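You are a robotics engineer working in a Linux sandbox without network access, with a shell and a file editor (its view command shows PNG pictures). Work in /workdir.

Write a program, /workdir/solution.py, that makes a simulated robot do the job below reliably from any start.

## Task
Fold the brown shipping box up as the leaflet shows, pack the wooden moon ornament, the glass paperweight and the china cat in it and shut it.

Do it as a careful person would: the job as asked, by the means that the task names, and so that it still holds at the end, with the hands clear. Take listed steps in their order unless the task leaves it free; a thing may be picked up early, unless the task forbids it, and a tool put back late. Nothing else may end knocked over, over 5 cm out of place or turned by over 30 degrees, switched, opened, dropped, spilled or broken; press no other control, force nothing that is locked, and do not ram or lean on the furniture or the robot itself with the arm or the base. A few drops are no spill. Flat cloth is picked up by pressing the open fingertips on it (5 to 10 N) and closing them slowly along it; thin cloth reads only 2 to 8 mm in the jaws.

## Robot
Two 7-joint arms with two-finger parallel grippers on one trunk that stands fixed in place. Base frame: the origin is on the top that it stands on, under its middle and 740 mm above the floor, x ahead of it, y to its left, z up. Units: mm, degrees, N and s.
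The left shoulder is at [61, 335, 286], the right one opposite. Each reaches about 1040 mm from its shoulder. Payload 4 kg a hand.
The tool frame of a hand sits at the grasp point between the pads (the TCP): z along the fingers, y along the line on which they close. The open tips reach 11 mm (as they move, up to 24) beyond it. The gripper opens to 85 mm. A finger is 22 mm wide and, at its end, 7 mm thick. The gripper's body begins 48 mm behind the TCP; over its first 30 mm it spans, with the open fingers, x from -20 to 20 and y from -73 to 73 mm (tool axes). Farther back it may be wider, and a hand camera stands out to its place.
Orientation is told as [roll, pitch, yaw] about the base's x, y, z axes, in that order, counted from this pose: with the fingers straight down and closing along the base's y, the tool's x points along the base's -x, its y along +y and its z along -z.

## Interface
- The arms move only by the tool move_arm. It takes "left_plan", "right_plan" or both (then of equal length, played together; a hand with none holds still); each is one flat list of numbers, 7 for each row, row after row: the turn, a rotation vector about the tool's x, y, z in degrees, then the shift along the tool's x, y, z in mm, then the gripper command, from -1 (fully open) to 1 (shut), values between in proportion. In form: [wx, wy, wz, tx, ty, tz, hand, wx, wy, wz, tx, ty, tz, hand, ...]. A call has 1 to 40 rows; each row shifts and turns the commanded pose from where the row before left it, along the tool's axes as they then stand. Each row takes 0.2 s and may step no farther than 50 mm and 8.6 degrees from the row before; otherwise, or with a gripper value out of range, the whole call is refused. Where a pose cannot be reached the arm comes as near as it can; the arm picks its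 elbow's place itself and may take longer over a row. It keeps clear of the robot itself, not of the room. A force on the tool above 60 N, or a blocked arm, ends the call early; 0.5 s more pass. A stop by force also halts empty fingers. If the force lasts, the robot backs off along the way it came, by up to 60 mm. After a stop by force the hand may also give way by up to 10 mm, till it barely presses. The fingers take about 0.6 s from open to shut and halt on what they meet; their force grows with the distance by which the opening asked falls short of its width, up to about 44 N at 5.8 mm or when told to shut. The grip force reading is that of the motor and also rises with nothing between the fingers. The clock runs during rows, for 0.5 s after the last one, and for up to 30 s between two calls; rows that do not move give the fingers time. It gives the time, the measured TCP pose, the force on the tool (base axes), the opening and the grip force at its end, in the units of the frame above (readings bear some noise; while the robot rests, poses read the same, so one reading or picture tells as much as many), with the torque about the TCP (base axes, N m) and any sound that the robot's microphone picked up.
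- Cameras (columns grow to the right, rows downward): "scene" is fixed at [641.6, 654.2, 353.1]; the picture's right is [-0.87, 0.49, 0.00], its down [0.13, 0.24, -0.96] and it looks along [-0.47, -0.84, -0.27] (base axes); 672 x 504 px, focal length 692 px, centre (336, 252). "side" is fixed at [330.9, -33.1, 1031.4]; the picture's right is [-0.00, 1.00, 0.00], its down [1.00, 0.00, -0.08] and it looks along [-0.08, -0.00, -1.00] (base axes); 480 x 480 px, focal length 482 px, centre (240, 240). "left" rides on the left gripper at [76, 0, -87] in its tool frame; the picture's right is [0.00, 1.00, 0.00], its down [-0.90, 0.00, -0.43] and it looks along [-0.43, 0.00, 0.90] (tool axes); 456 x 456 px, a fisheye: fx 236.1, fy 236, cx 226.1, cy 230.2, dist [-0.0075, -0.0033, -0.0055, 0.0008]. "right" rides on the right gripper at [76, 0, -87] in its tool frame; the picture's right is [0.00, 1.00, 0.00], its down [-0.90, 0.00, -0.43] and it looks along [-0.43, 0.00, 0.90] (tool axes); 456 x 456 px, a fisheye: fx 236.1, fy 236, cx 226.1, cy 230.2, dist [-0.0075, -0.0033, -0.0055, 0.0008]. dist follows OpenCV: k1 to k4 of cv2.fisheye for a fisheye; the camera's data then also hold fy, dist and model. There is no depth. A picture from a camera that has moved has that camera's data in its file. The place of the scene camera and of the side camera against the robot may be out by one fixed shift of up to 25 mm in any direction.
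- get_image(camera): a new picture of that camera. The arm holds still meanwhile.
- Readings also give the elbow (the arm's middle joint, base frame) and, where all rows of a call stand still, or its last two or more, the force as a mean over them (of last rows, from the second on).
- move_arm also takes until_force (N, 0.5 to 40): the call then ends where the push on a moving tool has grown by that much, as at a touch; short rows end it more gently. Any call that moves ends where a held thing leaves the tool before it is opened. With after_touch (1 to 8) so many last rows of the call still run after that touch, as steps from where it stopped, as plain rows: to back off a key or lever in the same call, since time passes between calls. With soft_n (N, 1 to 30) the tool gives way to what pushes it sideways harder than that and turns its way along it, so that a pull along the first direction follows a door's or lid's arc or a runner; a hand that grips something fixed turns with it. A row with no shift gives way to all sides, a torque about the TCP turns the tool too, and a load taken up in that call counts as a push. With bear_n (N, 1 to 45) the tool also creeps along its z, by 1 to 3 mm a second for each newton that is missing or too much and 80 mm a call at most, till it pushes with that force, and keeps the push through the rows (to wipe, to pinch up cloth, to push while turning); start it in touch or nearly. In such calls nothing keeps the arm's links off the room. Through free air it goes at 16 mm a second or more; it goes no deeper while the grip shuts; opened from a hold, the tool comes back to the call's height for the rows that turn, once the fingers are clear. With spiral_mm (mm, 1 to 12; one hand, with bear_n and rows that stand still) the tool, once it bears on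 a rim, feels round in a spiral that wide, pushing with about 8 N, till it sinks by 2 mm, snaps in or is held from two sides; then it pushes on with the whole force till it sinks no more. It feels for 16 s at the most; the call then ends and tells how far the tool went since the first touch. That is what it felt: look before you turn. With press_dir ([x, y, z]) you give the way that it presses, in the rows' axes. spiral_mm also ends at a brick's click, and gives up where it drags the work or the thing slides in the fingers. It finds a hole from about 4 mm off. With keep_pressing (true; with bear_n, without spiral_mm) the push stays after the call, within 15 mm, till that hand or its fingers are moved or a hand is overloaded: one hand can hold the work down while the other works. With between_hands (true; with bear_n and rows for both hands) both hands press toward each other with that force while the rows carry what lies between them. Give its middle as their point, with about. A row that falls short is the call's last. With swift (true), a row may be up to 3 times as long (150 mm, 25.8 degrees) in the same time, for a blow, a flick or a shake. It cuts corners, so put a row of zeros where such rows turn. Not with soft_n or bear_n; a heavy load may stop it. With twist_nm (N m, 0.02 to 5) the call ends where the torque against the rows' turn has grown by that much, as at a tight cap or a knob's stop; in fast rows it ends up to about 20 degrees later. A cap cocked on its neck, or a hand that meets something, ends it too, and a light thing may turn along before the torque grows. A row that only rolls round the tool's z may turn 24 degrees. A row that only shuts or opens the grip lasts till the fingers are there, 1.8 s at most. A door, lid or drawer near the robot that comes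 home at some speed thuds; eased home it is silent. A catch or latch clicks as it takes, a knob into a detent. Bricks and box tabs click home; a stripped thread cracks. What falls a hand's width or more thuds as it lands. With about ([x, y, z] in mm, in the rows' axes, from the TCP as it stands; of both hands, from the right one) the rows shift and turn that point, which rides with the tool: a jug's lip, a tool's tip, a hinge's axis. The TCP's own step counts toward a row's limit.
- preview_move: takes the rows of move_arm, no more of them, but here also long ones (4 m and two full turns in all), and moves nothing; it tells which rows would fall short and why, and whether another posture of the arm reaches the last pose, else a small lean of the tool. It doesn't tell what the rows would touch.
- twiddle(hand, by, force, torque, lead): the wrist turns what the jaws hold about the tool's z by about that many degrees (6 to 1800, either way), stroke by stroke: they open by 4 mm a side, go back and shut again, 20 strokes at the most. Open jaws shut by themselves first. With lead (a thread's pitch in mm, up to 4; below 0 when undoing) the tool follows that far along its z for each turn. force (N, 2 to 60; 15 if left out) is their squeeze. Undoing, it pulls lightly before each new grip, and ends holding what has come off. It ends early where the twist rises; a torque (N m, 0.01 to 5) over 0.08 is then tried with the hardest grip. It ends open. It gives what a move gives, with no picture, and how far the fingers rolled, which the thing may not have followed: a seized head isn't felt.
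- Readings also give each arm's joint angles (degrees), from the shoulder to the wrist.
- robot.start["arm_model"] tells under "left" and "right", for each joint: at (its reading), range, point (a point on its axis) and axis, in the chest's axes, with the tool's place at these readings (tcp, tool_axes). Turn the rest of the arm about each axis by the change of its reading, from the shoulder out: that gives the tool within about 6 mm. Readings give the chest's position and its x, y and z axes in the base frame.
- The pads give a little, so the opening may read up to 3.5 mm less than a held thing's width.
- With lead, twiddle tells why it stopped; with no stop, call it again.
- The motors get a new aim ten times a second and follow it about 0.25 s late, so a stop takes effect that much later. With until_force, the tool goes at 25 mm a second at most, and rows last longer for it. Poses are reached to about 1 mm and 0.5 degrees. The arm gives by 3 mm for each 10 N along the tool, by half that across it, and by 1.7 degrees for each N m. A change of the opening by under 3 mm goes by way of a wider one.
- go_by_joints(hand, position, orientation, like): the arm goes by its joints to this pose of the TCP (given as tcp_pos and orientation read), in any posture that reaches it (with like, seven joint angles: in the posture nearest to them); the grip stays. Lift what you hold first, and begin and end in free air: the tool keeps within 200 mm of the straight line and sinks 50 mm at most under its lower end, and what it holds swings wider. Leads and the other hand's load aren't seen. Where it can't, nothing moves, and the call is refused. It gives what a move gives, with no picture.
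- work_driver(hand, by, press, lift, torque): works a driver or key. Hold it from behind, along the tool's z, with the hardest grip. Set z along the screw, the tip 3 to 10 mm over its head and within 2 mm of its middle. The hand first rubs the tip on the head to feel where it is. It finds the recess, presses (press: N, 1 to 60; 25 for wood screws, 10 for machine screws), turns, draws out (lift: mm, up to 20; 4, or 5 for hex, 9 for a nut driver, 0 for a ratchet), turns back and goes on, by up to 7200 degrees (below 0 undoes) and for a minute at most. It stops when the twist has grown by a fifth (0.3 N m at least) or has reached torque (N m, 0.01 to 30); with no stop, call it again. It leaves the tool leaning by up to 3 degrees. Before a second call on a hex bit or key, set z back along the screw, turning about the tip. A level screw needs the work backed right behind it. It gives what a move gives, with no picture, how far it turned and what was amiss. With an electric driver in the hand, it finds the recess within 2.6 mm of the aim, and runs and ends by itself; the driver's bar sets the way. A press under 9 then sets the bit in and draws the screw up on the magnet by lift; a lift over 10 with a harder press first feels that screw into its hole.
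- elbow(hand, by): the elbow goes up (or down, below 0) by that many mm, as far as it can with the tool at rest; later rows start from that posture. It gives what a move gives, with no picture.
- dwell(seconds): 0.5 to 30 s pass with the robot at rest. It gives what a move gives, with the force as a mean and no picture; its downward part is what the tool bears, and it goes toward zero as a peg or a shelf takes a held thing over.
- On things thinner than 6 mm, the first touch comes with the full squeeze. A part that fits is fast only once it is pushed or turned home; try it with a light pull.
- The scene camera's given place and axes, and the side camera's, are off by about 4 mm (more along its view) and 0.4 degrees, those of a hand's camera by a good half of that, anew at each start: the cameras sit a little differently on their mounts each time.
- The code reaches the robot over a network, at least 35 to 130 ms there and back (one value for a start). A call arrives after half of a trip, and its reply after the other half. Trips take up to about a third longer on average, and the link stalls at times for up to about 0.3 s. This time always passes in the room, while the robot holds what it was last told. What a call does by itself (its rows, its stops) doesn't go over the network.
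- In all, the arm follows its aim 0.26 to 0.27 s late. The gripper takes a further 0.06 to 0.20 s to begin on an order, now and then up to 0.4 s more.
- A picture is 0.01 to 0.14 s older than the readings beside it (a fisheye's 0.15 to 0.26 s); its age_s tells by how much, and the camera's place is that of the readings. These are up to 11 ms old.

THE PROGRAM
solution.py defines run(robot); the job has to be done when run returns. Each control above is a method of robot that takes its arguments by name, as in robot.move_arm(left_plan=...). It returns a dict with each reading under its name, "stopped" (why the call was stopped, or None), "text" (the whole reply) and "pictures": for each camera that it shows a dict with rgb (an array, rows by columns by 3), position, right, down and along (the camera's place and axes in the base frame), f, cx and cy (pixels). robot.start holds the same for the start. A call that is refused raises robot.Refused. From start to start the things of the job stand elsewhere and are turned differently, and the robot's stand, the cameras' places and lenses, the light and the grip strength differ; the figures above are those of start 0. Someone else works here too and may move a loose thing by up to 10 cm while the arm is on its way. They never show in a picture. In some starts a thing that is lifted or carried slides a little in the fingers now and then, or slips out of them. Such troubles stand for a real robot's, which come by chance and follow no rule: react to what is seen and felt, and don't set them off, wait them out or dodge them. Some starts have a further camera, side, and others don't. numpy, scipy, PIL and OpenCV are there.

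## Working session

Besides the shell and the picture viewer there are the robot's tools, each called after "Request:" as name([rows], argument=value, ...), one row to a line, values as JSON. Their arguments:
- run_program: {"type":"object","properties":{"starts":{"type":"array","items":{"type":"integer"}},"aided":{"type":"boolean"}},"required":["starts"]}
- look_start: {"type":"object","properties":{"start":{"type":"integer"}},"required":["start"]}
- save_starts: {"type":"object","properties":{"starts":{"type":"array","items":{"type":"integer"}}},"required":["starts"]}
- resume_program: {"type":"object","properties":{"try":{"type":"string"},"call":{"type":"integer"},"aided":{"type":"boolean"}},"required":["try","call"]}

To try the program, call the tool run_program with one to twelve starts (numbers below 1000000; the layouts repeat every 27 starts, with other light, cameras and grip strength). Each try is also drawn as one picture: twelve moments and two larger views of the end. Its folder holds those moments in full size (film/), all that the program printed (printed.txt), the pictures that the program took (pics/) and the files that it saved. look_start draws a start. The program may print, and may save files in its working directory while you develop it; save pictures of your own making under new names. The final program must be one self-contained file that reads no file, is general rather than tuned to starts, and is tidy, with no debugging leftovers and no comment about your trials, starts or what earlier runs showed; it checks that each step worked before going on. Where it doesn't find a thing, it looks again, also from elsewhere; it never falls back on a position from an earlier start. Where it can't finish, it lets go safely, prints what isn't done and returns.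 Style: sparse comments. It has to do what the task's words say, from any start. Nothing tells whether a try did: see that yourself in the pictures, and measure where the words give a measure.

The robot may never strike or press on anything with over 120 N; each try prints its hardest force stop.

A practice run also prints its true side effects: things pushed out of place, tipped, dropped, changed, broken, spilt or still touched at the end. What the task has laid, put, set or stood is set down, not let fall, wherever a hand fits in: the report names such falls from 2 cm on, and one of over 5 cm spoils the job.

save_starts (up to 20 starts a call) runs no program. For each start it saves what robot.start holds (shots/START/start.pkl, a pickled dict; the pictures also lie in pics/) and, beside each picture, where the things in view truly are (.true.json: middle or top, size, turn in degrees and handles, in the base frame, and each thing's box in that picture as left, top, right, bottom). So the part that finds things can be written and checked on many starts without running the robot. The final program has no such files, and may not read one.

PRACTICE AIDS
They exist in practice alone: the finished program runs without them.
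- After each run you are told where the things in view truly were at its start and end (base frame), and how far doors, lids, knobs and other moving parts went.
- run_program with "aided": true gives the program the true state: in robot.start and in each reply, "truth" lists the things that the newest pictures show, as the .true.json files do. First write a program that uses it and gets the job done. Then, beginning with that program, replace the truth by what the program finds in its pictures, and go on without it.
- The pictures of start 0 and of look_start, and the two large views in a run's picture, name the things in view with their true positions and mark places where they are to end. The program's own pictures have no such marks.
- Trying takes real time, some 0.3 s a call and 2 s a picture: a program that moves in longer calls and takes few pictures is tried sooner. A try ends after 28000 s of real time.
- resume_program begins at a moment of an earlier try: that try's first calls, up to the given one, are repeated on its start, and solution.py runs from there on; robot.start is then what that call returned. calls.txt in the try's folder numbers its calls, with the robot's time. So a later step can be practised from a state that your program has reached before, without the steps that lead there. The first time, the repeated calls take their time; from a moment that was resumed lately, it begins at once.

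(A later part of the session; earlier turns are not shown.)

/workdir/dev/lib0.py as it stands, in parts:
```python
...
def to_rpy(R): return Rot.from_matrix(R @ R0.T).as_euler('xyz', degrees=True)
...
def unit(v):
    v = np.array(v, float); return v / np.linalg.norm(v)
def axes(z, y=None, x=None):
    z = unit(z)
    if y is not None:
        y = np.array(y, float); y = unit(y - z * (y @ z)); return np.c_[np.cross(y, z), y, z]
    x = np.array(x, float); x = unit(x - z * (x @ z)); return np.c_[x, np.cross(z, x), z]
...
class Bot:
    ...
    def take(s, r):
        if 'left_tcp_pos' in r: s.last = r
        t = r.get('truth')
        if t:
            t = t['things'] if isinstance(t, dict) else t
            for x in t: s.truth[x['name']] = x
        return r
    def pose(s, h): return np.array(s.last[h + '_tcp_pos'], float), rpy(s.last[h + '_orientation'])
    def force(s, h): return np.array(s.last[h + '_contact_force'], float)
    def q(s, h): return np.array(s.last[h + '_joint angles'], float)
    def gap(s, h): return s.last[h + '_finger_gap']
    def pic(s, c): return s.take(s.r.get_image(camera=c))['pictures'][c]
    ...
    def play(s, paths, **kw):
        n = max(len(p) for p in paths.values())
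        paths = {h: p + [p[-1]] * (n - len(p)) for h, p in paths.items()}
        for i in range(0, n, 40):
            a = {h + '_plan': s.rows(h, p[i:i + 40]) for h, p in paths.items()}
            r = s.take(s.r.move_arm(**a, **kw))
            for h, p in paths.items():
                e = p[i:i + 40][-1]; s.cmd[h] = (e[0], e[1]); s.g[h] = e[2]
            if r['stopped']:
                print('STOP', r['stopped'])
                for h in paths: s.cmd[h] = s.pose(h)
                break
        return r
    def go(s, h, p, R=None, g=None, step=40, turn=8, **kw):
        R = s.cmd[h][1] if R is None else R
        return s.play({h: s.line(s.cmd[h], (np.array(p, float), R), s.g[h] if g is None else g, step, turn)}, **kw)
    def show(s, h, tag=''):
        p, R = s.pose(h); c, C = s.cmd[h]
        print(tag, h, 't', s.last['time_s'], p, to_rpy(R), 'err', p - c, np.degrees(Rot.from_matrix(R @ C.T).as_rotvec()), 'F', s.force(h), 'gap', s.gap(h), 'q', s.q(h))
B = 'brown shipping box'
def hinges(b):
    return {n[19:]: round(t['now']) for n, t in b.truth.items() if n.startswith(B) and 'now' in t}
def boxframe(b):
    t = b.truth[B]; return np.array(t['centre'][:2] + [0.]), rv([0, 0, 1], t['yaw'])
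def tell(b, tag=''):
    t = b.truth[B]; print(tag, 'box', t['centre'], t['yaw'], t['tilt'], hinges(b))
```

Request:
run_program(starts=[2,8], aided=true)

```text
start 2: the program ran to its end; ended at 21 s after 17 calls; force stops 0; side effects: none; picture: runs/005_start2/film.png
truly, at the start (base frame, mm): brown shipping box middle [85.0, 160.0, 2.0], turned -9.0 degrees; wooden moon ornament middle [144.0, 540.0, 14.0], turned 73.0 degrees; brown shipping box inside top [85.0, 161.0, 3.0], turned -9.0 degrees; glass paperweight middle [3.0, 535.0, 16.0], turned -38.0 degrees; china cat middle [76.0, 652.0, 14.0], turned -77.0 degrees; brown shipping box right front ear middle [189.0, 40.0, 2.0], turned to -0.0 degrees (shut 90.0, open 0.0); brown shipping box right side middle [205.0, 141.0, 2.0], turned to 0.0 degrees (shut 90.0, open 0.0); brown shipping box right back ear middle [221.0, 238.0, 2.0], turned to 0.0 degrees (shut 90.0, open 0.0); brown shipping box right lid wing middle [226.0, 336.0, 2.0], turned to 0.0 degrees (shut 90.0, open 0.0); brown shipping box front wall middle [70.0, 62.0, 2.0], turned to -0.0 degrees (shut 90.0, open 0.0)
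truly, at the end (base frame, mm): brown shipping box middle [125.0, 128.0, 2.0], turned -9.0 degrees; wooden moon ornament middle [144.0, 540.0, 14.0], turned 73.0 degrees; brown shipping box inside top [126.0, 130.0, 3.0], turned -9.0 degrees; glass paperweight middle [3.0, 535.0, 16.0], turned -38.0 degrees; china cat middle [76.0, 652.0, 14.0], turned -77.0 degrees; brown shipping box right side middle [246.0, 110.0, 2.0], turned to 0.0 degrees (shut 90.0, open 0.0); brown shipping box right front ear middle [230.0, 9.0, 2.0], turned to 0.0 degrees (shut 90.0, open 0.0); brown shipping box right back ear middle [260.0, 207.0, 2.0], turned to 0.1 degrees (shut 90.0, open 0.0); brown shipping box front wall middle [110.0, 30.0, 2.0], turned to 0.0 degrees (shut 90.0, open 0.0); brown shipping box wall top middle [106.0, 5.0, 2.0], turned to -0.0 degrees (shut 90.0, open 0.0); brown shipping box back wall middle [141.0, 226.0, 2.0], turned to 0.0 degrees (shut 90.0, open 0.0); brown shipping box inner wall middle [102.0, -21.0, 2.0], turned to -0.0 degrees (shut 90.0, open 0.0); brown shipping box right lid wing middle [266.0, 305.0, 2.0], turned to 0.0 degrees (shut 90.0, open 0.0); brown shipping box left side middle [5.0, 147.0, 2.0], turned to 0.0 degrees (shut 90.0, open 0.0); brown shipping box lid middle [155.0, 319.0, 2.0], turned to -0.0 degrees (shut 90.0, open 0.0); brown shipping box left front ear middle [-10.0, 46.0, 2.0], turned to 0.0 degrees (shut 90.0, open 0.0)
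truly, parts that move: brown shipping box right front ear turns from 90 (shut) to 0 (open) degrees: -0 at the start, -0 to -0 on the way, 0 at the end; brown shipping box right side turns from 90 (shut) to 0 (open) degrees: 0 at the start, 0 to 0.1 on the way, 0 at the end; brown shipping box right back ear turns from 90 (shut) to 0 (open) degrees: 0 at the start, 0 to 0.1 on the way, 0.1 at the end; brown shipping box right lid wing turns from 90 (shut) to 0 (open) degrees: 0 at the start, 0 to 0 on the way, 0 at the end; brown shipping box front wall turns from 90 (shut) to 0 (open) degrees: -0 at the start, -0 to -0 on the way, 0 at the end; brown shipping box lid flap turns from 90 (shut) to 0 (open) degrees: 0 at the start, 0 to 0 on the way, 0 at the end; brown shipping box back wall turns from 90 (shut) to 0 (open) degrees: -0 at the start, -0 to -0 on the way, 0 at the end; brown shipping box wall top turns from 90 (shut) to 0 (open) degrees: -0 at the start, -0 to -0 on the way, -0 at the end
 0.4 -0.2  1.9] [ 0.1 -0.  -0. ] F [-3.  -0.7  5.9] gap 0.1 q [ 69.3  47.2  -3.9  91.5   4.1  41.3 104.7]
 box [124.0, 157.0, 2.0] -7.0 0 {'right front ear': 0, 'right side': 0, 'right back ear': 0, 'right lid wing': 0, 'front wall': 0, 'lid flap': 0, 'back wall': 0, 'wall top': 0, 'lid': 0, 'inner wall': 0, 'left side': 0, 'left back ear': 0}
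 box [124.0, 157.0, 2.0] -7.0 0 {'right front ear': 0, 'right side': 0, 'right back ear': 0, 'right lid wing': 0, 'front wall': 0, 'lid flap': 0, 'back wall': 0, 'wall top': 0, 'lid': 0, 'inner wall': 0, 'left side': 0, 'left back ear': 0}
 right t 16.3 [220.8 141.7  26.8] [ 0.3  0.  -0.2] err [1.3 1.2 1.9] [ 0.3 -0.1 -0. ] F [0.1 1.6 5.1] gap 0.1 q [ 68.4  45.6  -4.1  95.6   4.6  38.6 104.9]
 box [125.0, 147.0, 2.0] -7.0 0 {'right front ear': 0, 'right side': 0, 'right back ear': 0, 'right lid wing': 0, 'front wall': 0, 'lid flap': 0, 'back wall': 0, 'wall top': 0, 'lid': 0, 'inner wall': 0, 'left side': 0, 'left back ear': 0}
 right t 17.7 [220.3 121.2  26.8] [ 0.3  0.  -0.3] err [0.8 0.7 1.9] [ 0.3 -0.1 -0.1] F [-0.2  1.9  4.9] gap 0.1 q [ 67.4  44.   -4.4  99.7   5.   36.2 105.2]
 box [125.0, 137.0, 2.0] -8.0 0 {'right front ear': 0, 'right side': 0, 'right back ear': 0, 'right lid wing': 0, 'front wall': 0, 'lid flap': 0, 'back wall': 0, 'wall top': 0, 'lid': 0, 'inner wall': 0, 'left side': 0, 'left back ear': 0, 'left front ear': 0}
 right t 19.1 [220.1 101.9  26.8] [ 0.3  0.  -0.2] err [0.6 1.4 1.9] [ 0.3 -0.1 -0. ] F [0.  3.2 5.2] gap 0.1 q [ 67.2  42.5  -3.3 103.6   3.7  33.8 107. ]
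 box [125.0, 129.0, 2.0] -9.0 0 {'right front ear': 0, 'right side': 0, 'right back ear': 0, 'right lid wing': 0, 'front wall': 0, 'lid flap': 0, 'back wall': 0, 'wall top': 0, 'lid': 0, 'inner wall': 0, 'left side': 0, 'left back ear': 0, 'left front ear': 0}
 box [125.0, 129.0, 2.0] -9.0 0 {'right front ear': 0, 'right side': 0, 'right back ear': 0, 'right lid wing': 0, 'front wall': 0, 'lid flap': 0, 'back wall': 0, 'wall top': 0, 'lid': 0, 'inner wall': 0, 'left side': 0, 'left back ear': 0, 'left front ear': 0}
 right t 20.5 [219.5  99.5 124.9] [ 0.1  0.  -0.2] err [ 0. -1.  0.] [ 0.1 -0.1 -0. ] F [ 0.6 -0.4 -0.1] gap 0.1 q [ 65.6  32.2  -5.6  99.5   3.9  48.4 106.8]
 box [125.0, 128.0, 2.0] -9.0 0 {'right front ear': 0, 'right side': 0, 'right back ear': 0, 'right lid wing': 0, 'front wall': 0, 'lid flap': 0, 'back wall': 0, 'wall top': 0, 'lid': 0, 'inner wall': 0, 'left side': 0, 'left back ear': 0, 'left front ear': 0}

start 8: the program ran to its end; ended at 23 s after 17 calls; force stops 0; side effects: none; picture: runs/005_start8/film.png
truly, at the start (base frame, mm): brown shipping box middle [30.0, 165.0, 2.0], turned 175.0 degrees; wooden moon ornament middle [168.0, -156.0, 14.0], turned -3.0 degrees; brown shipping box inside top [29.0, 163.0, 3.0], turned 175.0 degrees; glass paperweight middle [27.0, -187.0, 16.0], turned 34.0 degrees; china cat middle [242.0, -130.0, 14.0], turned -100.0 degrees; leaflet middle [376.0, 149.0, 133.0], turned -100.0 degrees; leaflet middle [424.0, -610.0, 133.0], turned -90.0 degrees
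truly, at the end (base frame, mm): brown shipping box middle [72.0, 137.0, 2.0], turned 168.0 degrees; wooden moon ornament middle [168.0, -156.0, 14.0], turned -3.0 degrees; brown shipping box inside top [71.0, 136.0, 3.0], turned 168.0 degrees; glass paperweight middle [27.0, -187.0, 16.0], turned 34.0 degrees; china cat middle [242.0, -130.0, 14.0], turned -100.0 degrees; brown shipping box left side middle [191.0, 112.0, 2.0], turned to 0.0 degrees (shut 90.0, open 0.0); brown shipping box left back ear middle [170.0, 16.0, 2.0], turned to 0.1 degrees (shut 90.0, open 0.0); brown shipping box left front ear middle [211.0, 212.0, 2.0], turned to 0.0 degrees (shut 90.0, open 0.0); brown shipping box back wall middle [51.0, 40.0, 2.0], turned to 0.0 degrees (shut 90.0, open 0.0); brown shipping box front wall middle [92.0, 234.0, 2.0], turned to 0.0 degrees (shut 90.0, open 0.0); leaflet middle [368.0, 173.0, 133.0], turned -102.0 degrees; brown shipping box wall top middle [97.0, 260.0, 2.0], turned to -0.0 degrees (shut 90.0, open 0.0); brown shipping box left lid wing middle [140.0, -78.0, 2.0], turned to 0.0 degrees (shut 90.0, open 0.0); brown shipping box inner wall middle [103.0, 285.0, 2.0], turned to -0.0 degrees (shut 90.0, open 0.0); brown shipping box lid middle [32.0, -52.0, 2.0], turned to -0.0 degrees (shut 90.0, open 0.0); brown shipping box right side middle [-47.0, 162.0, 2.0], turned to 0.0 degrees (shut 90.0, open 0.0)
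truly, parts that move: brown shipping box left side turns from 90 (shut) to 0 (open) degrees: 0 at the start, 0 to 0.1 on the way, 0 at the end; brown shipping box left front ear turns from 90 (shut) to 0 (open) degrees: -0 at the start, -0 to -0 on the way, 0 at the end; brown shipping box left back ear turns from 90 (shut) to 0 (open) degrees: 0 at the start, 0 to 0.1 on the way, 0.1 at the end; brown shipping box front wall turns from 90 (shut) to 0 (open) degrees: -0 at the start, -0 to -0 on the way, 0 at the end; brown shipping box wall top turns from 90 (shut) to 0 (open) degrees: -0 at the start, -0 to -0 on the way, -0 at the end; brown shipping box back wall turns from 90 (shut) to 0 (open) degrees: -0 at the start, -0 to -0 on the way, 0 at the end; brown shipping box inner wall turns from 90 (shut) to 0 (open) degrees: 0 at the start, 0 to 0 on the way, -0 at the end; brown shipping box left lid wing turns from 90 (shut) to 0 (open) degrees: 0 at the start, 0 to 0 on the way, 0 at the end
ck ear': 0, 'front wall': 0, 'wall top': 0, 'back wall': 0, 'inner wall': 0, 'left lid wing': 0, 'lid': 0, 'right side': 0, 'right front ear': 0}
 right t 17.2 [163.4 166.2  26.8] [0.2 0.1 0. ] err [-1.3  0.3  2.1] [0.2 0.1 0.1] F [-2.1 -1.   8.3] gap 0.2 q [ 56.1  53.1 -37.4  92.8  40.4  48.2  69.7]
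 box [68.0, 170.0, 2.0] 172.0 0 {'left side': 0, 'left front ear': 0, 'left back ear': 0, 'front wall': 0, 'wall top': 0, 'back wall': 0, 'inner wall': 0, 'left lid wing': 0, 'lid': 0, 'right side': 0, 'right front ear': 0}
 box [68.0, 170.0, 2.0] 172.0 0 {'left side': 0, 'left front ear': 0, 'left back ear': 0, 'front wall': 0, 'wall top': 0, 'back wall': 0, 'inner wall': 0, 'left lid wing': 0, 'lid': 0, 'right side': 0, 'right front ear': 0}
 right t 18.7 [165.3 146.7  26.9] [ 0.5 -0.  -0.1] err [0.6 0.8 2.2] [ 0.5 -0.  -0. ] F [0.2 2.5 5.3] gap 0.2 q [ 54.9  51.3 -37.1  97.1  41.2  45.5  68.4]
 box [70.0, 160.0, 2.0] 171.0 0 {'left side': 0, 'left front ear': 0, 'left back ear': 0, 'front wall': 0, 'wall top': 0, 'back wall': 0, 'inner wall': 0, 'left lid wing': 0, 'lid': 0, 'right side': 0, 'right front ear': 0}
 right t 20.1 [165.7 127.9  26.7] [ 0.5 -0.  -0.1] err [1. 2. 2.] [ 0.5 -0.  -0. ] F [-1.6  1.9  5.4] gap 0.2 q [ 53.8  49.7 -36.8 101.   41.8  43.2  67.5]
 box [71.0, 150.0, 2.0] 170.0 0 {'left side': 0, 'left front ear': 0, 'left back ear': 0, 'front wall': 0, 'wall top': 0, 'back wall': 0, 'inner wall': 0, 'left lid wing': 0, 'lid': 0, 'right side': 0, 'right front ear': 0}
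 right t 21.5 [165.5 107.4  26.9] [ 0.4  0.  -0.1] err [0.8 1.5 2.2] [ 0.4 -0.  -0. ] F [0.3 1.6 6.5] gap 0.2 q [ 52.8  48.1 -36.5 104.9  42.4  41.   66.4]
 box [72.0, 138.0, 2.0] 168.0 0 {'left side': 0, 'left front ear': 0, 'left back ear': 0, 'front wall': 0, 'wall top': 0, 'back wall': 0, 'inner wall': 0, 'left lid wing': 0, 'lid': 0, 'right side': 0, 'right front ear': 0}
 box [72.0, 138.0, 2.0] 168.0 0 {'left side': 0, 'left front ear': 0, 'left back ear': 0, 'front wall': 0, 'wall top': 0, 'back wall': 0, 'inner wall': 0, 'left lid wing': 0, 'lid': 0, 'right side': 0, 'right front ear': 0}
 right t 22.8 [166.1 103.  124.2] [ 0.1  0.  -0.1] err [ 1.4 -2.9 -0.5] [ 0.1 -0.  -0. ] F [ 0.2 -0.1  0.3] gap 0.2 q [ 47.3  39.1 -45.  101.1  33.5  53.9  73.6]
 box [72.0, 137.0, 2.0] 168.0 0 {'left side': 0, 'left front ear': 0, 'left back ear': 0, 'front wall': 0, 'wall top': 0, 'back wall': 0, 'inner wall': 0, 'left lid wing': 0, 'lid': 0, 'right side': 0, 'right front ear': 0}
```

```bash
cd /workdir; for d in $(ls -d runs/* | tail -2); do echo $d; cat $d/printed.txt; done
```

```text
runs/005_start2
 box [85.0, 160.0, 2.0] -9.0 0 {'right front ear': 0, 'right side': 0, 'right back ear': 0, 'right lid wing': 0, 'front wall': 0}
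 left t 2.5 [330.5 600.1 349.9] [0. 0. 0.] err [ 0.5  0.1 -0.1] [0. 0. 0.] F [-0.4 -0.5  0. ] gap 85.1 q [  -7.6   11.3   46.8   89.    -8.3   83.2 -125.1]
 right t 4.1 [220.6 160.3 280.6] [-0.1  0.  -0.2] err [0.6 0.3 0.6] [-0.1  0.  -0.2] F [-0.5  0.9 -0.6] gap 0.1 q [ 71.1  29.7  -1.1  71.6   0.6  78.8 107.6]
 right t 6.1 [160.1 160.4  44.6] [ 0.   0.  -0.2] err [ 0.1  0.4 -0.4] [ 0.   0.  -0.2] F [ 0.5 -0.5  0.6] gap 0.1 q [76.9 44.  -2.3 94.4  2.4 41.7 99.5]
STOP stopped in row 7 (right hand): the force on the tool changed by as much as was asked; the commanded pose now lies on the row's line, as far along as the tool got
 right t 8.1 [159.5 160.5  26.9] [ 0.   0.1 -0.2] err [0. 0. 0.] [0. 0. 0.] F [0.2 0.  0.9] gap 0.1 q [76.7 45.8 -2.6 94.9  2.8 39.3 99.2]
time_s: 8.1
left_tcp_pos: [330.4, 600.2, 349.8]
left_orientation: [0.0, 0.0, 0.0]
left_contact_force: [0.2, -0.2, -0.8]
left_ft_torque: [-0.03, 0.04, -0.03]
left_finger_gap: 85.1
left_gripper_force: 0
 right t 8.9 [159.6 160.7  26.8] [ 0.1  0.1 -0.2] err [0.1 0.2 1.9] [ 0.1 -0.  -0. ] F [ 0.  -1.9  3.9] gap 0.1 q [76.7 45.8 -2.6 94.9  2.8 39.3 99.1]
 right t 9.8 [159.6 160.7  26.8] [ 0.1  0.1 -0.2] err [0.1 0.2 1.9] [ 0.1 -0.  -0. ] F [-0.1 -1.8  3.3] gap 0.1 q [76.7 45.8 -2.6 94.9  2.8 39.3 99.1]
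 right t 11.0 [174.  161.   26.8] [ 0.2  0.1 -0.2] err [-0.5  0.5  1.9] [ 0.2 -0.  -0. ] F [-1.4  0.7  4.3] gap 0.1 q [ 74.8  46.1  -2.9  94.3   3.1  39.6 100.5]
 box [94.0, 159.0, 2.0] -8.0 0 {'right front ear': 0, 'right side': 0, 'right back ear': 0, 'right lid wing': 0, 'front wall': 0, 'lid flap': 0, 'back wall': 0, 'wall top': 0, 'lid': 0, 'inner wall': 0, 'left side': 0, 'left back ear': 0}
 right t 12.2 [189.3 160.3  27. ] [ 0.1  0.1 -0.2] err [-0.2 -0.2  2.1] [ 0.1 -0.  -0. ] F [-2.7 -0.8  4.6] gap 0.1 q [ 73.   46.4  -3.3  93.5   3.4  40.1 101.9]
 box [105.0, 158.0, 2.0] -8.0 0 {'right front ear': 0, 'right side': 0, 'right back ear': 0, 'right lid wing': 0, 'front wall': 0, 'lid flap': 0, 'back wall': 0, 'wall top': 0, 'lid': 0, 'inner wall': 0, 'left side': 0, 'left back ear': 0}
 right t 13.5 [204.  160.3  26.8] [ 0.1  0.1 -0.2] err [-0.5 -0.2  1.9] [ 0.1 -0.  -0. ] F [-3.3 -0.5  6.4] gap 0.1 q [ 71.2  46.8  -3.6  92.5   3.8  40.7 103.3]
 box [115.0, 157.0, 2.0] -7.0 0 {'right front ear': 0, 'right side': 0, 'right back ear': 0, 'right lid wing': 0, 'front wall': 0, 'lid flap': 0, 'back wall': 0, 'wall top': 0, 'lid': 0, 'inner wall': 0, 'left side': 0, 'left back ear': 0}
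 right t 14.7 [219.9 160.3  26.8] [ 0.1  0.1 -0.2] err [ 0.4 -0.2  1.9] [ 0.1 -0.  -0. ] F [-3.  -0.7  5.9] gap 0.1 q [ 69.3  47.2  -3.9  91.5   4.1  41.3 104.7]
 box [124.0, 157.0, 2.0] -7.0 0 {'right front ear': 0, 'right side': 0, 'right back ear': 0, 'right lid wing': 0, 'front wall': 0, 'lid flap': 0, 'back wall': 0, 'wall top': 0, 'lid': 0, 'inner wall': 0, 'left side': 0, 'left back ear': 0}
 box [124.0, 157.0, 2.0] -7.0 0 {'right front ear': 0, 'right side': 0, 'right back ear': 0, 'right lid wing': 0, 'front wall': 0, 'lid flap': 0, 'back wall': 0, 'wall top': 0, 'lid': 0, 'inner wall': 0, 'left side': 0, 'left back ear': 0}
 right t 16.3 [220.8 141.7  26.8] [ 0.3  0.  -0.2] err [1.3 1.2 1.9] [ 0.3 -0.1 -0. ] F [0.1 1.6 5.1] gap 0.1 q [ 68.4  45.6  -4.1  95.6   4.6  38.6 104.9]
 box [125.0, 147.0, 2.0] -7.0 0 {'right front ear': 0, 'right side': 0, 'right back ear': 0, 'right lid wing': 0, 'front wall': 0, 'lid flap': 0, 'back wall': 0, 'wall top': 0, 'lid': 0, 'inner wall': 0, 'left side': 0, 'left back ear': 0}
 right t 17.7 [220.3 121.2  26.8] [ 0.3  0.  -0.3] err [0.8 0.7 1.9] [ 0.3 -0.1 -0.1] F [-0.2  1.9  4.9] gap 0.1 q [ 67.4  44.   -4.4  99.7   5.   36.2 105.2]
 box [125.0, 137.0, 2.0] -8.0 0 {'right front ear': 0, 'right side': 0, 'right back ear': 0, 'right lid wing': 0, 'front wall': 0, 'lid flap': 0, 'back wall': 0, 'wall top': 0, 'lid': 0, 'inner wall': 0, 'left side': 0, 'left back ear': 0, 'left front ear': 0}
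 right t 19.1 [220.1 101.9  26.8] [ 0.3  0.  -0.2] err [0.6 1.4 1.9] [ 0.3 -0.1 -0. ] F [0.  3.2 5.2] gap 0.1 q [ 67.2  42.5  -3.3 103.6   3.7  33.8 107. ]
 box [125.0, 129.0, 2.0] -9.0 0 {'right front ear': 0, 'right side': 0, 'right back ear': 0, 'right lid wing': 0, 'front wall': 0, 'lid flap': 0, 'back wall': 0, 'wall top': 0, 'lid': 0, 'inner wall': 0, 'left side': 0, 'left back ear': 0, 'left front ear': 0}
 box [125.0, 129.0, 2.0] -9.0 0 {'right front ear': 0, 'right side': 0, 'right back ear': 0, 'right lid wing': 0, 'front wall': 0, 'lid flap': 0, 'back wall': 0, 'wall top': 0, 'lid': 0, 'inner wall': 0, 'left side': 0, 'left back ear': 0, 'left front ear': 0}
 right t 20.5 [219.5  99.5 124.9] [ 0.1  0.  -0.2] err [ 0. -1.  0.] [ 0.1 -0.1 -0. ] F [ 0.6 -0.4 -0.1] gap 0.1 q [ 65.6  32.2  -5.6  99.5   3.9  48.4 106.8]
 box [125.0, 128.0, 2.0] -9.0 0 {'right front ear': 0, 'right side': 0, 'right back ear': 0, 'right lid wing': 0, 'front wall': 0, 'lid flap': 0, 'back wall': 0, 'wall top': 0, 'lid': 0, 'inner wall': 0, 'left side': 0, 'left back ear': 0, 'left front ear': 0}
runs/005_start8
 box [30.0, 165.0, 2.0] 175.0 0 {}
 left t 3.5 [328.5 596.2 350.9] [0.1 0.  0. ] err [-1.5 -3.8  0.9] [-0.  -0.  -0.1] F [ 0.5 -0.5 -0.7] gap 85.2 q [ -94.1   45.8 -105.6   87.    45.2  103.3  175.3]
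 right t 6.8 [164.2 168.2 280. ] [-0.2 -0.2 -0.1] err [-0.8  3.2  0. ] [-0.2 -0.2 -0.1] F [-0.3  0.6  0.2] gap 0.2 q [ 52.7  36.4 -48.2  72.1  26.7  82.8  81.5]
 right t 8.8 [103.6 167.   42.5] [-0.1 -0.1 -0.1] err [-1.4  2.  -2.5] [-0.1 -0.1 -0.1] F [-0.2  0.   0. ] gap 0.2 q [ 62.5  50.9 -37.9  93.8  39.   49.3  63.4]
STOP stopped in row 7 (right hand): the force on the tool changed by as much as was asked; the commanded pose now lies on the row's line, as far along as the tool got
 right t 10.8 [104.7 165.9  26.7] [ 0.   0.  -0.1] err [0. 0. 0.] [0. 0. 0.] F [ 0.6 -0.8  0.9] gap 0.2 q [ 62.8  52.2 -36.8  94.5  40.1  47.2  62.6]
time_s: 10.8
left_tcp_pos: [328.4, 596.2, 351.0]
left_orientation: [0.1, 0.0, 0.1]
left_contact_force: [-0.1, 0.1, 0.2]
left_ft_torque: [-0.02, 0.01, 0.02]
left_finger_gap: 85.2
left_gripper_force: 0.
 right t 11.6 [104.7 166.1  26.6] [ 0.1  0.  -0.1] err [0.  0.2 1.9] [ 0.1 -0.  -0. ] F [ 0.  -2.7  6. ] gap 0.2 q [ 62.9  52.2 -36.8  94.6  40.2  47.1  62.6]
 right t 12.4 [104.7 166.2  26.6] [ 0.1  0.  -0.1] err [0.  0.3 1.9] [ 0.1 -0.  -0. ] F [-0.6 -1.5  6.7] gap 0.2 q [ 62.9  52.2 -36.8  94.6  40.2  47.1  62.6]
 right t 13.6 [118.3 166.8  26.9] [0.3 0.1 0. ] err [-1.4  0.9  2.2] [0.3 0.1 0.1] F [-3.4 -0.1  6.1] gap 0.2 q [ 61.1  52.3 -37.   94.3  40.3  47.1  64.3]
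 box [38.0, 166.0, 2.0] 174.0 0 {'left side': 0, 'left front ear': 0, 'left back ear': 0, 'front wall': 0, 'wall top': 0, 'back wall': 0, 'inner wall': 0, 'left lid wing': 0, 'lid': 0, 'right side': 0, 'right front ear': 0}
 right t 14.8 [134.8 166.1  26.9] [ 0.3  0.1 -0.1] err [0.1 0.2 2.2] [ 0.3  0.1 -0. ] F [-2.2  1.   5.2] gap 0.2 q [ 59.3  52.5 -37.1  94.1  40.5  47.3  66. ]
 box [49.0, 167.0, 2.0] 173.0 0 {'left side': 0, 'left front ear': 0, 'left back ear': 0, 'front wall': 0, 'wall top': 0, 'back wall': 0, 'inner wall': 0, 'left lid wing': 0, 'lid': 0, 'right side': 0, 'right front ear': 0}
 right t 16.0 [147.4 165.2  26.9] [0.3 0.1 0. ] err [-2.3 -0.7  2.2] [0.3 0.1 0.1] F [-2.8 -0.7  8.5] gap 0.2 q [ 57.9  52.7 -37.2  93.7  40.5  47.6  67.6]
 box [57.0, 168.0, 2.0] 172.0 0 {'left side': 0, 'left front ear': 0, 'left back ear': 0, 'front wall': 0, 'wall top': 0, 'back wall': 0, 'inner wall': 0, 'left lid wing': 0, 'lid': 0, 'right side': 0, 'right front ear': 0}
 right t 17.2 [163.4 166.2  26.8] [0.2 0.1 0. ] err [-1.3  0.3  2.1] [0.2 0.1 0.1] F [-2.1 -1.   8.3] gap 0.2 q [ 56.1  53.1 -37.4  92.8  40.4  48.2  69.7]
 box [68.0, 170.0, 2.0] 172.0 0 {'left side': 0, 'left front ear': 0, 'left back ear': 0, 'front wall': 0, 'wall top': 0, 'back wall': 0, 'inner wall': 0, 'left lid wing': 0, 'lid': 0, 'right side': 0, 'right front ear': 0}
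 box [68.0, 170.0, 2.0] 172.0 0 {'left side': 0, 'left front ear': 0, 'left back ear': 0, 'front wall': 0, 'wall top': 0, 'back wall': 0, 'inner wall': 0, 'left lid wing': 0, 'lid': 0, 'right side': 0, 'right front ear': 0}
 right t 18.7 [165.3 146.7  26.9] [ 0.5 -0.  -0.1] err [0.6 0.8 2.2] [ 0.5 -0.  -0. ] F [0.2 2.5 5.3] gap 0.2 q [ 54.9  51.3 -37.1  97.1  41.2  45.5  68.4]
 box [70.0, 160.0, 2.0] 171.0 0 {'left side': 0, 'left front ear': 0, 'left back ear': 0, 'front wall': 0, 'wall top': 0, 'back wall': 0, 'inner wall': 0, 'left lid wing': 0, 'lid': 0, 'right side': 0, 'right front ear': 0}
 right t 20.1 [165.7 127.9  26.7] [ 0.5 -0.  -0.1] err [1. 2. 2.] [ 0.5 -0.  -0. ] F [-1.6  1.9  5.4] gap 0.2 q [ 53.8  49.7 -36.8 101.   41.8  43.2  67.5]
 box [71.0, 150.0, 2.0] 170.0 0 {'left side': 0, 'left front ear': 0, 'left back ear': 0, 'front wall': 0, 'wall top': 0, 'back wall': 0, 'inner wall': 0, 'left lid wing': 0, 'lid': 0, 'right side': 0, 'right front ear': 0}
 right t 21.5 [165.5 107.4  26.9] [ 0.4  0.  -0.1] err [0.8 1.5 2.2] [ 0.4 -0.  -0. ] F [0.3 1.6 6.5] gap 0.2 q [ 52.8  48.1 -36.5 104.9  42.4  41.   66.4]
 box [72.0, 138.0, 2.0] 168.0 0 {'left side': 0, 'left front ear': 0, 'left back ear': 0, 'front wall': 0, 'wall top': 0, 'back wall': 0, 'inner wall': 0, 'left lid wing': 0, 'lid': 0, 'right side': 0, 'right front ear': 0}
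 box [72.0, 138.0, 2.0] 168.0 0 {'left side': 0, 'left front ear': 0, 'left back ear': 0, 'front wall': 0, 'wall top': 0, 'back wall': 0, 'inner wall': 0, 'left lid wing': 0, 'lid': 0, 'right side': 0, 'right front ear': 0}
 right t 22.8 [166.1 103.  124.2] [ 0.1  0.  -0.1] err [ 1.4 -2.9 -0.5] [ 0.1 -0.  -0. ] F [ 0.2 -0.1  0.3] gap 0.2 q [ 47.3  39.1 -45.  101.1  33.5  53.9  73.6]
 box [72.0, 137.0, 2.0] 168.0 0 {'left side': 0, 'left front ear': 0, 'left back ear': 0, 'front wall': 0, 'wall top': 0, 'back wall': 0, 'inner wall': 0, 'left lid wing': 0, 'lid': 0, 'right side': 0, 'right front ear': 0}
```

```bash
cd /workdir/dev && python3 - <<'E'
s=open('lib0.py').read()
s=s.replace("def hinges(b):","""LOG=open('log.txt','a')
def print(*a):
    LOG.write(' '.join(str(x) for x in a)+'\\n'); LOG.flush()
SHORT={'right side':'RS','left side':'LS','right front ear':'RFE','left front ear':'LFE','right back ear':'RBE','left back ear':'LBE','front wall':'FW','wall top':'WT','inner wall':'IW','back wall':'BW','lid':'LID','lid flap':'FL','right lid wing':'RW','left lid wing':'LW'}
def hinges(b):""")
s=s.replace("return {n[19:]: round(t['now']) for n, t in b.truth.items() if n.startswith(B) and 'now' in t}","return ' '.join(f\"{SHORT[n[19:]]}={t['now']:.0f}\" for n, t in sorted(b.truth.items()) if n.startswith(B) and 'now' in t and abs(t['now'])>.5)")
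s=s.replace("print('STOP', r['stopped'])","print('STOP', r['stopped'][:70])")
s=s.replace("print(tag, h, 't', s.last['time_s'], p, to_rpy(R), 'err', p - c, np.degrees(Rot.from_matrix(R @ C.T).as_rotvec()), 'F', s.force(h), 'gap', s.gap(h), 'q', s.q(h))","print(tag, h[0], 't', s.last['time_s'], p, 'err', p - c, round(float(np.degrees(Rot.from_matrix(R @ C.T).magnitude())),1), 'F', s.force(h), 'gap', s.gap(h))")
s+='''
def tip(p, R, off=(0, 0, 23.8)): return np.array(p, float) - R @ np.array(off, float)
def touch(b, h, d, dist, f=3, step=3):
    b.go(h, b.cmd[h][0] + unit(d) * dist, step=step, until_force=f); return b.cmd[h][0]
'''
open('lib0.py','w').write(s)
E
cat > e3.py <<'E'
def run(robot):
    b=Bot(robot); tell(b)
    c,F=boxframe(b); W=lambda *p: c+F@np.array(p,float)
    RL=F@axes([0,-.35,-1],x=[-1,0,0])
    a=np.radians(10)
    RR=F@axes([-np.sin(a),0,-np.cos(a)],y=[1,0,0])
    off=(0,42.5,11)
    b.go('right',[400,-200,300]); 
    b.go('right',tip(W(152,0,60),RR,off),RR,g=-1); b.show('right'); print(b.q('right'))
    b.go('left',tip(W(0,50,150),RL),RL,g=1); b.go('left',tip(W(0,50,15),RL)); b.show('left')
    touch(b,'left',[0,0,-1],20); b.show('left')
    b.go('left',b.cmd['left'][0]+[0,0,-5]); b.show('left')
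    b.go('right',tip(W(152,0,12),RR,off)); touch(b,'right',[0,0,-1],20); b.show('right')
    print('tip',F.T@(b.cmd['right'][0]+RR@off-c))
    b.go('right',b.cmd['right'][0]+[0,0,.4])
    touch(b,'right',F@[-1,0,0],15,4,1); b.show('right'); t0=F.T@(b.cmd['right'][0]+RR@off-c); print('tip',t0); tell(b)
    for th in (0,5,10,20,30,45,60):
        t=np.radians(th); r=45.5
        p=t0+[-1.0+r*(np.cos(t)-1),0,r*np.sin(t)]
        b.go('right',tip(W(*p),RR,off),step=2); b.show('right',th); tell(b)
    b.pic('scene'); b.pic('right')
    b.go('right',b.cmd['right'][0]+F@[30,0,0],step=5); tell(b,'released')
    b.take(robot.dwell(seconds=3)); tell(b)
    b.pic('scene')
E
cat lib0.py e3.py > ../solution.py; cat > ../last.sh <<'E'
cd /workdir; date; for d in $(ls -d runs/* | tail -${1:-1}); do echo $d; cat $d/log.txt; done
E
chmod +x ../last.sh
```

```text
(no output)
```

Request:
run_program(starts=[26], aided=true)

```text
start 26: the program ran to its end; ended at 33 s after 22 calls; force stops 0; side effects: order box is still touched; picture: runs/006_start26/film.png
truly, at the start (base frame, mm): brown shipping box middle [218.0, -179.0, 2.0], turned 1.0 degrees; wooden moon ornament middle [84.0, 199.0, 14.0], turned -10.0 degrees; brown shipping box inside top [218.0, -177.0, 3.0], turned 1.0 degrees; glass paperweight middle [167.0, 220.0, 16.0], turned -113.0 degrees; china cat middle [250.0, 280.0, 14.0], turned 10.0 degrees; brown shipping box right back ear middle [338.0, -79.0, 2.0], turned to 0.0 degrees (shut 90.0, open 0.0); brown shipping box right side middle [339.0, -177.0, 2.0], turned to 0.0 degrees (shut 90.0, open 0.0); brown shipping box right lid wing middle [328.0, 19.0, 2.0], turned to 0.0 degrees (shut 90.0, open 0.0); brown shipping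 box right front ear middle [340.0, -279.0, 2.0], turned to -0.0 degrees (shut 90.0, open 0.0); brown shipping box back wall middle [217.0, -79.0, 2.0], turned to -0.0 degrees (shut 90.0, open 0.0); brown shipping box lid middle [216.0, 15.0, 2.0], turned to 0.0 degrees (shut 90.0, open 0.0); brown shipping box front wall middle [219.0, -278.0, 2.0], turned to -0.0 degrees (shut 90.0, open 0.0); brown shipping box wall top middle [219.0, -304.0, 2.0], turned to -0.0 degrees (shut 90.0, open 0.0); brown shipping box lid flap middle [215.0, 104.0, 2.0], turned to 0.0 degrees (shut 90.0, open 0.0); brown shipping box inner wall middle [219.0, -329.0, 2.0], turned to 0.0 degrees (shut 90.0, open 0.0)
truly, at the end (base frame, mm): brown shipping box middle [218.0, -179.0, 2.0], turned 1.0 degrees; wooden moon ornament middle [84.0, 199.0, 14.0], turned -10.0 degrees; brown shipping box inside top [218.0, -177.0, 3.0], turned 1.0 degrees; glass paperweight middle [167.0, 220.0, 16.0], turned -113.0 degrees; china cat middle [250.0, 280.0, 14.0], turned 10.0 degrees; brown shipping box back wall middle [217.0, -80.0, 2.0], turned to 0.0 degrees (shut 90.0, open 0.0); brown shipping box right side middle [340.0, -178.0, 2.0], turned to 0.0 degrees (shut 90.0, open 0.0); brown shipping box right back ear middle [338.0, -79.0, 2.0], turned to 0.0 degrees (shut 90.0, open 0.0); brown shipping box right front ear middle [340.0, -280.0, 2.0], turned to -0.0 degrees (shut 90.0, open 0.0); brown shipping box left back ear middle [96.0, -81.0, 2.0], turned to 0.0 degrees (shut 90.0, open 0.0); brown shipping box left side middle [96.0, -180.0, 2.0], turned to 0.0 degrees (shut 90.0, open 0.0); brown shipping box lid middle [216.0, 14.0, 2.0], turned to -0.0 degrees (shut 90.0, open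 0.0); brown shipping box front wall middle [219.0, -278.0, 2.0], turned to -0.0 degrees (shut 90.0, open 0.0); brown shipping box wall top middle [219.0, -304.0, 2.0], turned to -0.0 degrees (shut 90.0, open 0.0); brown shipping box right lid wing middle [328.0, 18.0, 2.0], turned to 0.0 degrees (shut 90.0, open 0.0); brown shipping box left lid wing middle [105.0, 16.0, 2.0], turned to 0.0 degrees (shut 90.0, open 0.0)
truly, parts that move: brown shipping box right back ear turns from 90 (shut) to 0 (open) degrees: 0 at the start, 0 to 0 on the way, 0 at the end; brown shipping box right side turns from 90 (shut) to 0 (open) degrees: 0 at the start, 0 to 0 on the way, 0 at the end; brown shipping box right lid wing turns from 90 (shut) to 0 (open) degrees: 0 at the start, 0 to 0 on the way, 0 at the end; brown shipping box right front ear turns from 90 (shut) to 0 (open) degrees: -0 at the start, -0 to -0 on the way, -0 at the end; brown shipping box back wall turns from 90 (shut) to 0 (open) degrees: -0 at the start, -0 to -0 on the way, 0 at the end; brown shipping box lid turns from 90 (shut) to 0 (open) degrees: 0 at the start, 0 to 0 on the way, -0 at the end; brown shipping box front wall turns from 90 (shut) to 0 (open) degrees: -0 at the start, -0 to -0 on the way, -0 at the end; brown shipping box wall top turns from 90 (shut) to 0 (open) degrees: -0 at the start, -0 to -0 on the way, -0 at the end
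```

```bash
/workdir/last.sh
```

```text
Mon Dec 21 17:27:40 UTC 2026
runs/006_start26
 box [218.0, -179.0, 2.0] 1.0 0 
 r t 4.4 [ 330.1 -177.6   77.7] err [ 0.1 -0.6 -0.5] 0.3 F [-0.6  0.5 -0.3] gap 85.2
[ 15.3  29.7 -13.5 121.    3.8  39.1  60.1]
 l t 9.9 [ 214.9 -120.7   36.9] err [-2.1  0.4 -0.6] 0.2 F [-0.7  0.1  0.1] gap 0.0
STOP stopped in row 6 (left hand): the force on the tool changed by as much
 l t 11.7 [ 217.9 -121.4   26.8] err [0. 0. 0.] 0.0 F [-0.2 -0.7  0.2] gap 0.0
 l t 12.5 [ 217.7 -121.6   25.9] err [-0.2 -0.2  4.1] 0.2 F [-0.4  2.9  9.3] gap 0.0
STOP stopped in row 6 (right hand): the force on the tool changed by as muc
 r t 15.3 [ 331.6 -177.4   18.3] err [0. 0. 0.] 0.0 F [-0.8  0.   0.9] gap 85.2
tip [153.6  -0.4   0.1]
STOP stopped in row 6 (right hand): the force on the tool changed by as muc
 r t 17.9 [ 327.4 -178.4   19. ] err [0. 0. 0.] 0.0 F [-0.8 -0.1  1.4] gap 85.2
tip [149.3  -1.3   0.8]
 box [218.0, -179.0, 2.0] 1.0 0 
0 r t 18.7 [ 327.5 -178.3   18.8] err [ 1.1  0.1 -0.2] 0.3 F [1.2 0.  3.4] gap 85.2
 box [218.0, -179.0, 2.0] 1.0 0 
5 r t 19.9 [ 326.  -178.1   22.4] err [-0.2  0.3 -0.6] 0.1 F [ 0.5 -0.6 -1.2] gap 85.2
 box [218.0, -179.0, 2.0] 1.0 0 
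10 r t 20.9 [ 325.6 -178.1   25.8] err [-0.1  0.3 -1.1] 0.0 F [ 0.8 -0.6 -0.2] gap 85.2
 box [218.0, -179.0, 2.0] 1.0 0 
20 r t 22.2 [ 323.6 -177.6   33.8] err [-0.1  0.9 -0.8] 0.1 F [ 0.3  0.1 -0.2] gap 85.2
 box [218.0, -179.0, 2.0] 1.0 0 
30 r t 23.6 [ 320.1 -178.    41. ] err [-0.2  0.5 -0.8] 0.1 F [ 0.5  0.5 -0.1] gap 85.2
 box [218.0, -179.0, 2.0] 1.0 0 
45 r t 25.4 [ 313.4 -178.9   49.9] err [ 0.3 -0.2 -1.3] 0.1 F [ 0.2 -1.1 -0.5] gap 85.2
 box [218.0, -179.0, 2.0] 1.0 0 
60 r t 27.2 [ 303.3 -178.7   56.7] err [-0.4  0.1 -1.7] 0.0 F [ 0.   0.2 -0.4] gap 85.2
 box [218.0, -179.0, 2.0] 1.0 0 
released box [218.0, -179.0, 2.0] 1.0 0 
 box [218.0, -179.0, 2.0] 1.0 0 
```

```bash
cd /workdir/dev && cat > e3.py <<'E'
def run(robot):
    b=Bot(robot); tell(b)
    c,F=boxframe(b); W=lambda *p: c+F@np.array(p,float)
    RL=F@axes([0,-.35,-1],x=[-1,0,0])
    a=np.radians(5)
    RR=F@axes([-np.sin(a),0,-np.cos(a)],y=[1,0,0])
    off=(0,42.5,11)
    b.go('right',[400,-200,300]); 
    b.go('right',tip(W(148,0,60),RR,off),RR,g=-1)
    b.go('left',tip(W(0,50,150),RL),RL,g=1); b.go('left',tip(W(0,50,15),RL))
    touch(b,'left',[0,0,-1],20)
    b.go('left',b.cmd['left'][0]+[0,0,-9]); b.show('left')
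    b.go('right',tip(W(148,0,8),RR,off)); touch(b,'right',[0,0,-1],20); b.show('right')
    print('tip',F.T@(b.cmd['right'][0]+RR@off-c))
    b.go('right',b.cmd['right'][0]+[0,0,.8]); b.show('right')
    t0=F.T@(b.cmd['right'][0]+RR@off-c)
    for x in (146,145,144,143,142):
        t0[0]=x
        b.go('right',tip(W(*t0),RR,off),step=1); b.show('right',x); print('tip',F.T@(b.pose('right')[0]+b.pose('right')[1]@off-c))
    for th in (3,6,10,20,30,45,60):
        t=np.radians(th); r=45.5
        p=t0+[r*(np.cos(t)-1),0,r*np.sin(t)]
        b.go('right',tip(W(*p),RR,off),step=2); b.show('right',th); tell(b)
    b.pic('scene'); b.pic('right')
    b.go('right',b.cmd['right'][0]+F@[30,0,0],step=5); tell(b,'released')
    b.take(robot.dwell(seconds=3)); tell(b)
    b.pic('scene')
E
cat lib0.py e3.py > ../solution.py
```

```text
(no output)
```

Request:
run_program(starts=[26], aided=true)

```text
start 26: the program ran to its end; ended at 35 s after 26 calls; force stops 0; side effects: order box is still touched; picture: runs/007_start26/film.png
truly, at the start (base frame, mm): brown shipping box middle [218.0, -179.0, 2.0], turned 1.0 degrees; wooden moon ornament middle [84.0, 199.0, 14.0], turned -10.0 degrees; brown shipping box inside top [218.0, -177.0, 3.0], turned 1.0 degrees; glass paperweight middle [167.0, 220.0, 16.0], turned -113.0 degrees; china cat middle [250.0, 280.0, 14.0], turned 10.0 degrees; brown shipping box right back ear middle [338.0, -79.0, 2.0], turned to 0.0 degrees (shut 90.0, open 0.0); brown shipping box right side middle [339.0, -177.0, 2.0], turned to 0.0 degrees (shut 90.0, open 0.0); brown shipping box right lid wing middle [328.0, 19.0, 2.0], turned to 0.0 degrees (shut 90.0, open 0.0); brown shipping box right front ear middle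 [340.0, -279.0, 2.0], turned to -0.0 degrees (shut 90.0, open 0.0); brown shipping box back wall middle [217.0, -79.0, 2.0], turned to -0.0 degrees (shut 90.0, open 0.0); brown shipping box lid middle [216.0, 15.0, 2.0], turned to 0.0 degrees (shut 90.0, open 0.0); brown shipping box front wall middle [219.0, -278.0, 2.0], turned to -0.0 degrees (shut 90.0, open 0.0); brown shipping box wall top middle [219.0, -304.0, 2.0], turned to -0.0 degrees (shut 90.0, open 0.0); brown shipping box lid flap middle [215.0, 104.0, 2.0], turned to 0.0 degrees (shut 90.0, open 0.0); brown shipping box inner wall middle [219.0, -329.0, 2.0], turned to 0.0 degrees (shut 90.0, open 0.0)
truly, at the end (base frame, mm): brown shipping box middle [217.0, -180.0, 2.0], turned 0.0 degrees; wooden moon ornament middle [84.0, 199.0, 14.0], turned -10.0 degrees; brown shipping box inside top [217.0, -178.0, 3.0], turned 0.0 degrees; glass paperweight middle [167.0, 220.0, 16.0], turned -113.0 degrees; china cat middle [250.0, 280.0, 14.0], turned 10.0 degrees; brown shipping box back wall middle [216.0, -80.0, 2.0], turned to 0.0 degrees (shut 90.0, open 0.0); brown shipping box right side middle [339.0, -179.0, 2.0], turned to 1.2 degrees (shut 90.0, open 0.0); brown shipping box right back ear middle [338.0, -80.0, 2.0], turned to 0.1 degrees (shut 90.0, open 0.0); brown shipping box right front ear middle [339.0, -281.0, 2.0], turned to -0.0 degrees (shut 90.0, open 0.0); brown shipping box left back ear middle [95.0, -82.0, 2.0], turned to 0.1 degrees (shut 90.0, open 0.0); brown shipping box left side middle [95.0, -180.0, 2.0], turned to 0.0 degrees (shut 90.0, open 0.0); brown shipping box lid middle [216.0, 14.0, 2.0], turned to -0.0 degrees (shut 90.0, open 0.0); brown shipping box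 front wall middle [217.0, -279.0, 2.0], turned to -0.0 degrees (shut 90.0, open 0.0); brown shipping box wall top middle [218.0, -305.0, 2.0], turned to -0.0 degrees (shut 90.0, open 0.0); brown shipping box left lid wing middle [104.0, 16.0, 2.0], turned to 0.0 degrees (shut 90.0, open 0.0); brown shipping box right lid wing middle [327.0, 17.0, 2.0], turned to 0.0 degrees (shut 90.0, open 0.0)
truly, parts that move: brown shipping box right back ear turns from 90 (shut) to 0 (open) degrees: 0 at the start, 0 to 0.1 on the way, 0.1 at the end; brown shipping box right side turns from 90 (shut) to 0 (open) degrees: 0 at the start, 0 to 2.3 on the way, 1.2 at the end; brown shipping box right lid wing turns from 90 (shut) to 0 (open) degrees: 0 at the start, 0 to 0 on the way, 0 at the end; brown shipping box right front ear turns from 90 (shut) to 0 (open) degrees: -0 at the start, -0 to -0 on the way, -0 at the end; brown shipping box back wall turns from 90 (shut) to 0 (open) degrees: -0 at the start, -0 to 0.1 on the way, 0 at the end; brown shipping box lid turns from 90 (shut) to 0 (open) degrees: 0 at the start, 0 to 0 on the way, -0 at the end; brown shipping box front wall turns from 90 (shut) to 0 (open) degrees: -0 at the start, -0 to -0 on the way, -0 at the end; brown shipping box wall top turns from 90 (shut) to 0 (open) degrees: -0 at the start, -0 to -0 on the way, -0 at the end
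```

```bash
/workdir/last.sh
```

```text
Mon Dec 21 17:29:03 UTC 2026
runs/007_start26
 box [218.0, -179.0, 2.0] 1.0 0 
STOP stopped in row 6 (left hand): the force on the tool changed by as much
 l t 11.8 [ 217.1 -122.1   25.6] err [ 0.4 -0.5  8. ] 0.5 F [-2.1  4.9 18.5] gap 0.0
STOP stopped in row 5 (right hand): the force on the tool changed by as muc
 r t 14.3 [ 325.8 -177.3   14.8] err [0. 0. 0.] 0.0 F [0.  0.1 0. ] gap 85.2
tip [149.2  -0.2   0.1]
 r t 15.1 [ 325.3 -178.4   15.7] err [-0.5 -1.1  0.1] 0.1 F [0.1 0.4 0. ] gap 85.2
146 r t 16.4 [ 321.8 -178.7   15.6] err [-0.8 -1.3 -0. ] 0.1 F [ 0.8  0.6 -0.2] gap 85.2
tip [145.2  -1.5   1. ]
145 r t 17.4 [ 320.8 -178.3   15.4] err [-0.8 -0.9 -0.2] 0.1 F [ 0.1 -0.3 -0.9] gap 85.2
tip [144.2  -1.    0.8]
144 r t 18.4 [ 320.  -177.7   15.2] err [-0.6 -0.3 -0.4] 0.1 F [2.3 0.3 0. ] gap 85.2
tip [143.4  -0.5   0.7]
143 r t 19.4 [ 318.9 -178.6   15.5] err [-0.7 -1.2 -0.1] 0.1 F [ 2.7 -1.8 -0.8] gap 85.2
tip [142.3  -1.4   1. ]
142 r t 20.4 [ 318.7 -178.6   15.6] err [ 0.1 -1.2 -0. ] 0.1 F [ 2.6 -0.1  0.3] gap 85.2
tip [142.1  -1.4   1.1]
3 r t 21.4 [ 318.5 -178.4   17.1] err [-0.  -1.  -0.9] 0.1 F [ 2.6 -1.8 -1. ] gap 85.2
 box [217.0, -180.0, 2.0] 0.0 0 RS=2
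6 r t 22.4 [ 318.  -178.8   20.9] err [-0.4 -1.4  0.5] 0.1 F [0.  0.3 0.4] gap 85.2
 box [217.0, -180.0, 2.0] 0.0 0 RS=1
10 r t 23.4 [ 316.7 -178.4   23.5] err [-1.2 -1.  -0. ] 0.1 F [ 0.4 -0.3 -0.2] gap 85.2
 box [217.0, -180.0, 2.0] 0.0 0 RS=1
20 r t 24.8 [ 314.7 -177.5   31.6] err [-1.2 -0.   0.4] 0.1 F [0.9 0.1 0.7] gap 85.2
 box [217.0, -180.0, 2.0] 0.0 0 RS=1
30 r t 26.1 [ 311.3 -178.7   38.3] err [-1.2 -1.2 -0. ] 0.1 F [-0.6  0.2  0.5] gap 85.2
 box [217.0, -180.0, 2.0] 0.0 0 RS=1
45 r t 27.9 [ 304.  -177.8   47.2] err [-1.3 -0.1 -0.6] 0.1 F [0.6 0.7 0.2] gap 85.2
 box [217.0, -180.0, 2.0] 0.0 0 RS=1
60 r t 29.7 [ 294.9 -179.3   56. ] err [-1.  -1.5  1. ] 0.0 F [ 0.7  0.  -0.6] gap 85.2
 box [217.0, -180.0, 2.0] 0.0 0 RS=1
released box [217.0, -180.0, 2.0] 0.0 0 RS=1
 box [217.0, -180.0, 2.0] 0.0 0 RS=1
```

```bash
cd /workdir/dev && cat > e3.py <<'E'
def run(robot):
    b=Bot(robot); tell(b)
    c,F=boxframe(b); W=lambda *p: c+F@np.array(p,float)
    RL=F@axes([0.15,-.25,-1],x=[0,1,0])
    RL=F@axes([0.0,-.35,-1],x=[-1,0,0])
    a=np.radians(5)
    RR=F@axes([-np.sin(a),0,-np.cos(a)],y=[1,0,0])
    off=(0,42.5,11)
    b.go('right',[400,-200,300]); 
    b.go('right',tip(W(148,0,60),RR,off),RR,g=-1)
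    b.go('left',tip(W(-20,0,150),RL),RL,g=1); b.go('left',tip(W(-20,0,15),RL))
    touch(b,'left',[0,0,-1],20)
    b.go('left',b.cmd['left'][0]+[0,0,-13]); b.show('left')
    b.go('right',tip(W(148,0,8),RR,off)); touch(b,'right',[0,0,-1],20); b.show('right')
    print('tip',F.T@(b.cmd['right'][0]+RR@off-c))
    b.go('right',b.cmd['right'][0]+[0,0,.6]); b.show('right')
    t0=F.T@(b.cmd['right'][0]+RR@off-c)
    for x in (145,143,142,141,140):
        t0[0]=x
        b.go('right',tip(W(*t0),RR,off),step=1); b.show('right',x); print('tip',F.T@(b.pose('right')[0]+b.pose('right')[1]@off-c))
    for th in (3,6,10,20,30,45,60):
        t=np.radians(th); r=45.5
        p=t0+[r*(np.cos(t)-1),0,r*np.sin(t)]
        b.go('right',tip(W(*p),RR,off),step=2); b.show('right',th); tell(b)
    b.pic('scene'); b.pic('right')
    b.go('right',b.cmd['right'][0]+F@[30,0,0],step=5); tell(b,'released')
    b.take(robot.dwell(seconds=3)); tell(b)
    b.pic('scene')
E
cat lib0.py e3.py > ../solution.py
```

```text
(no output)
```

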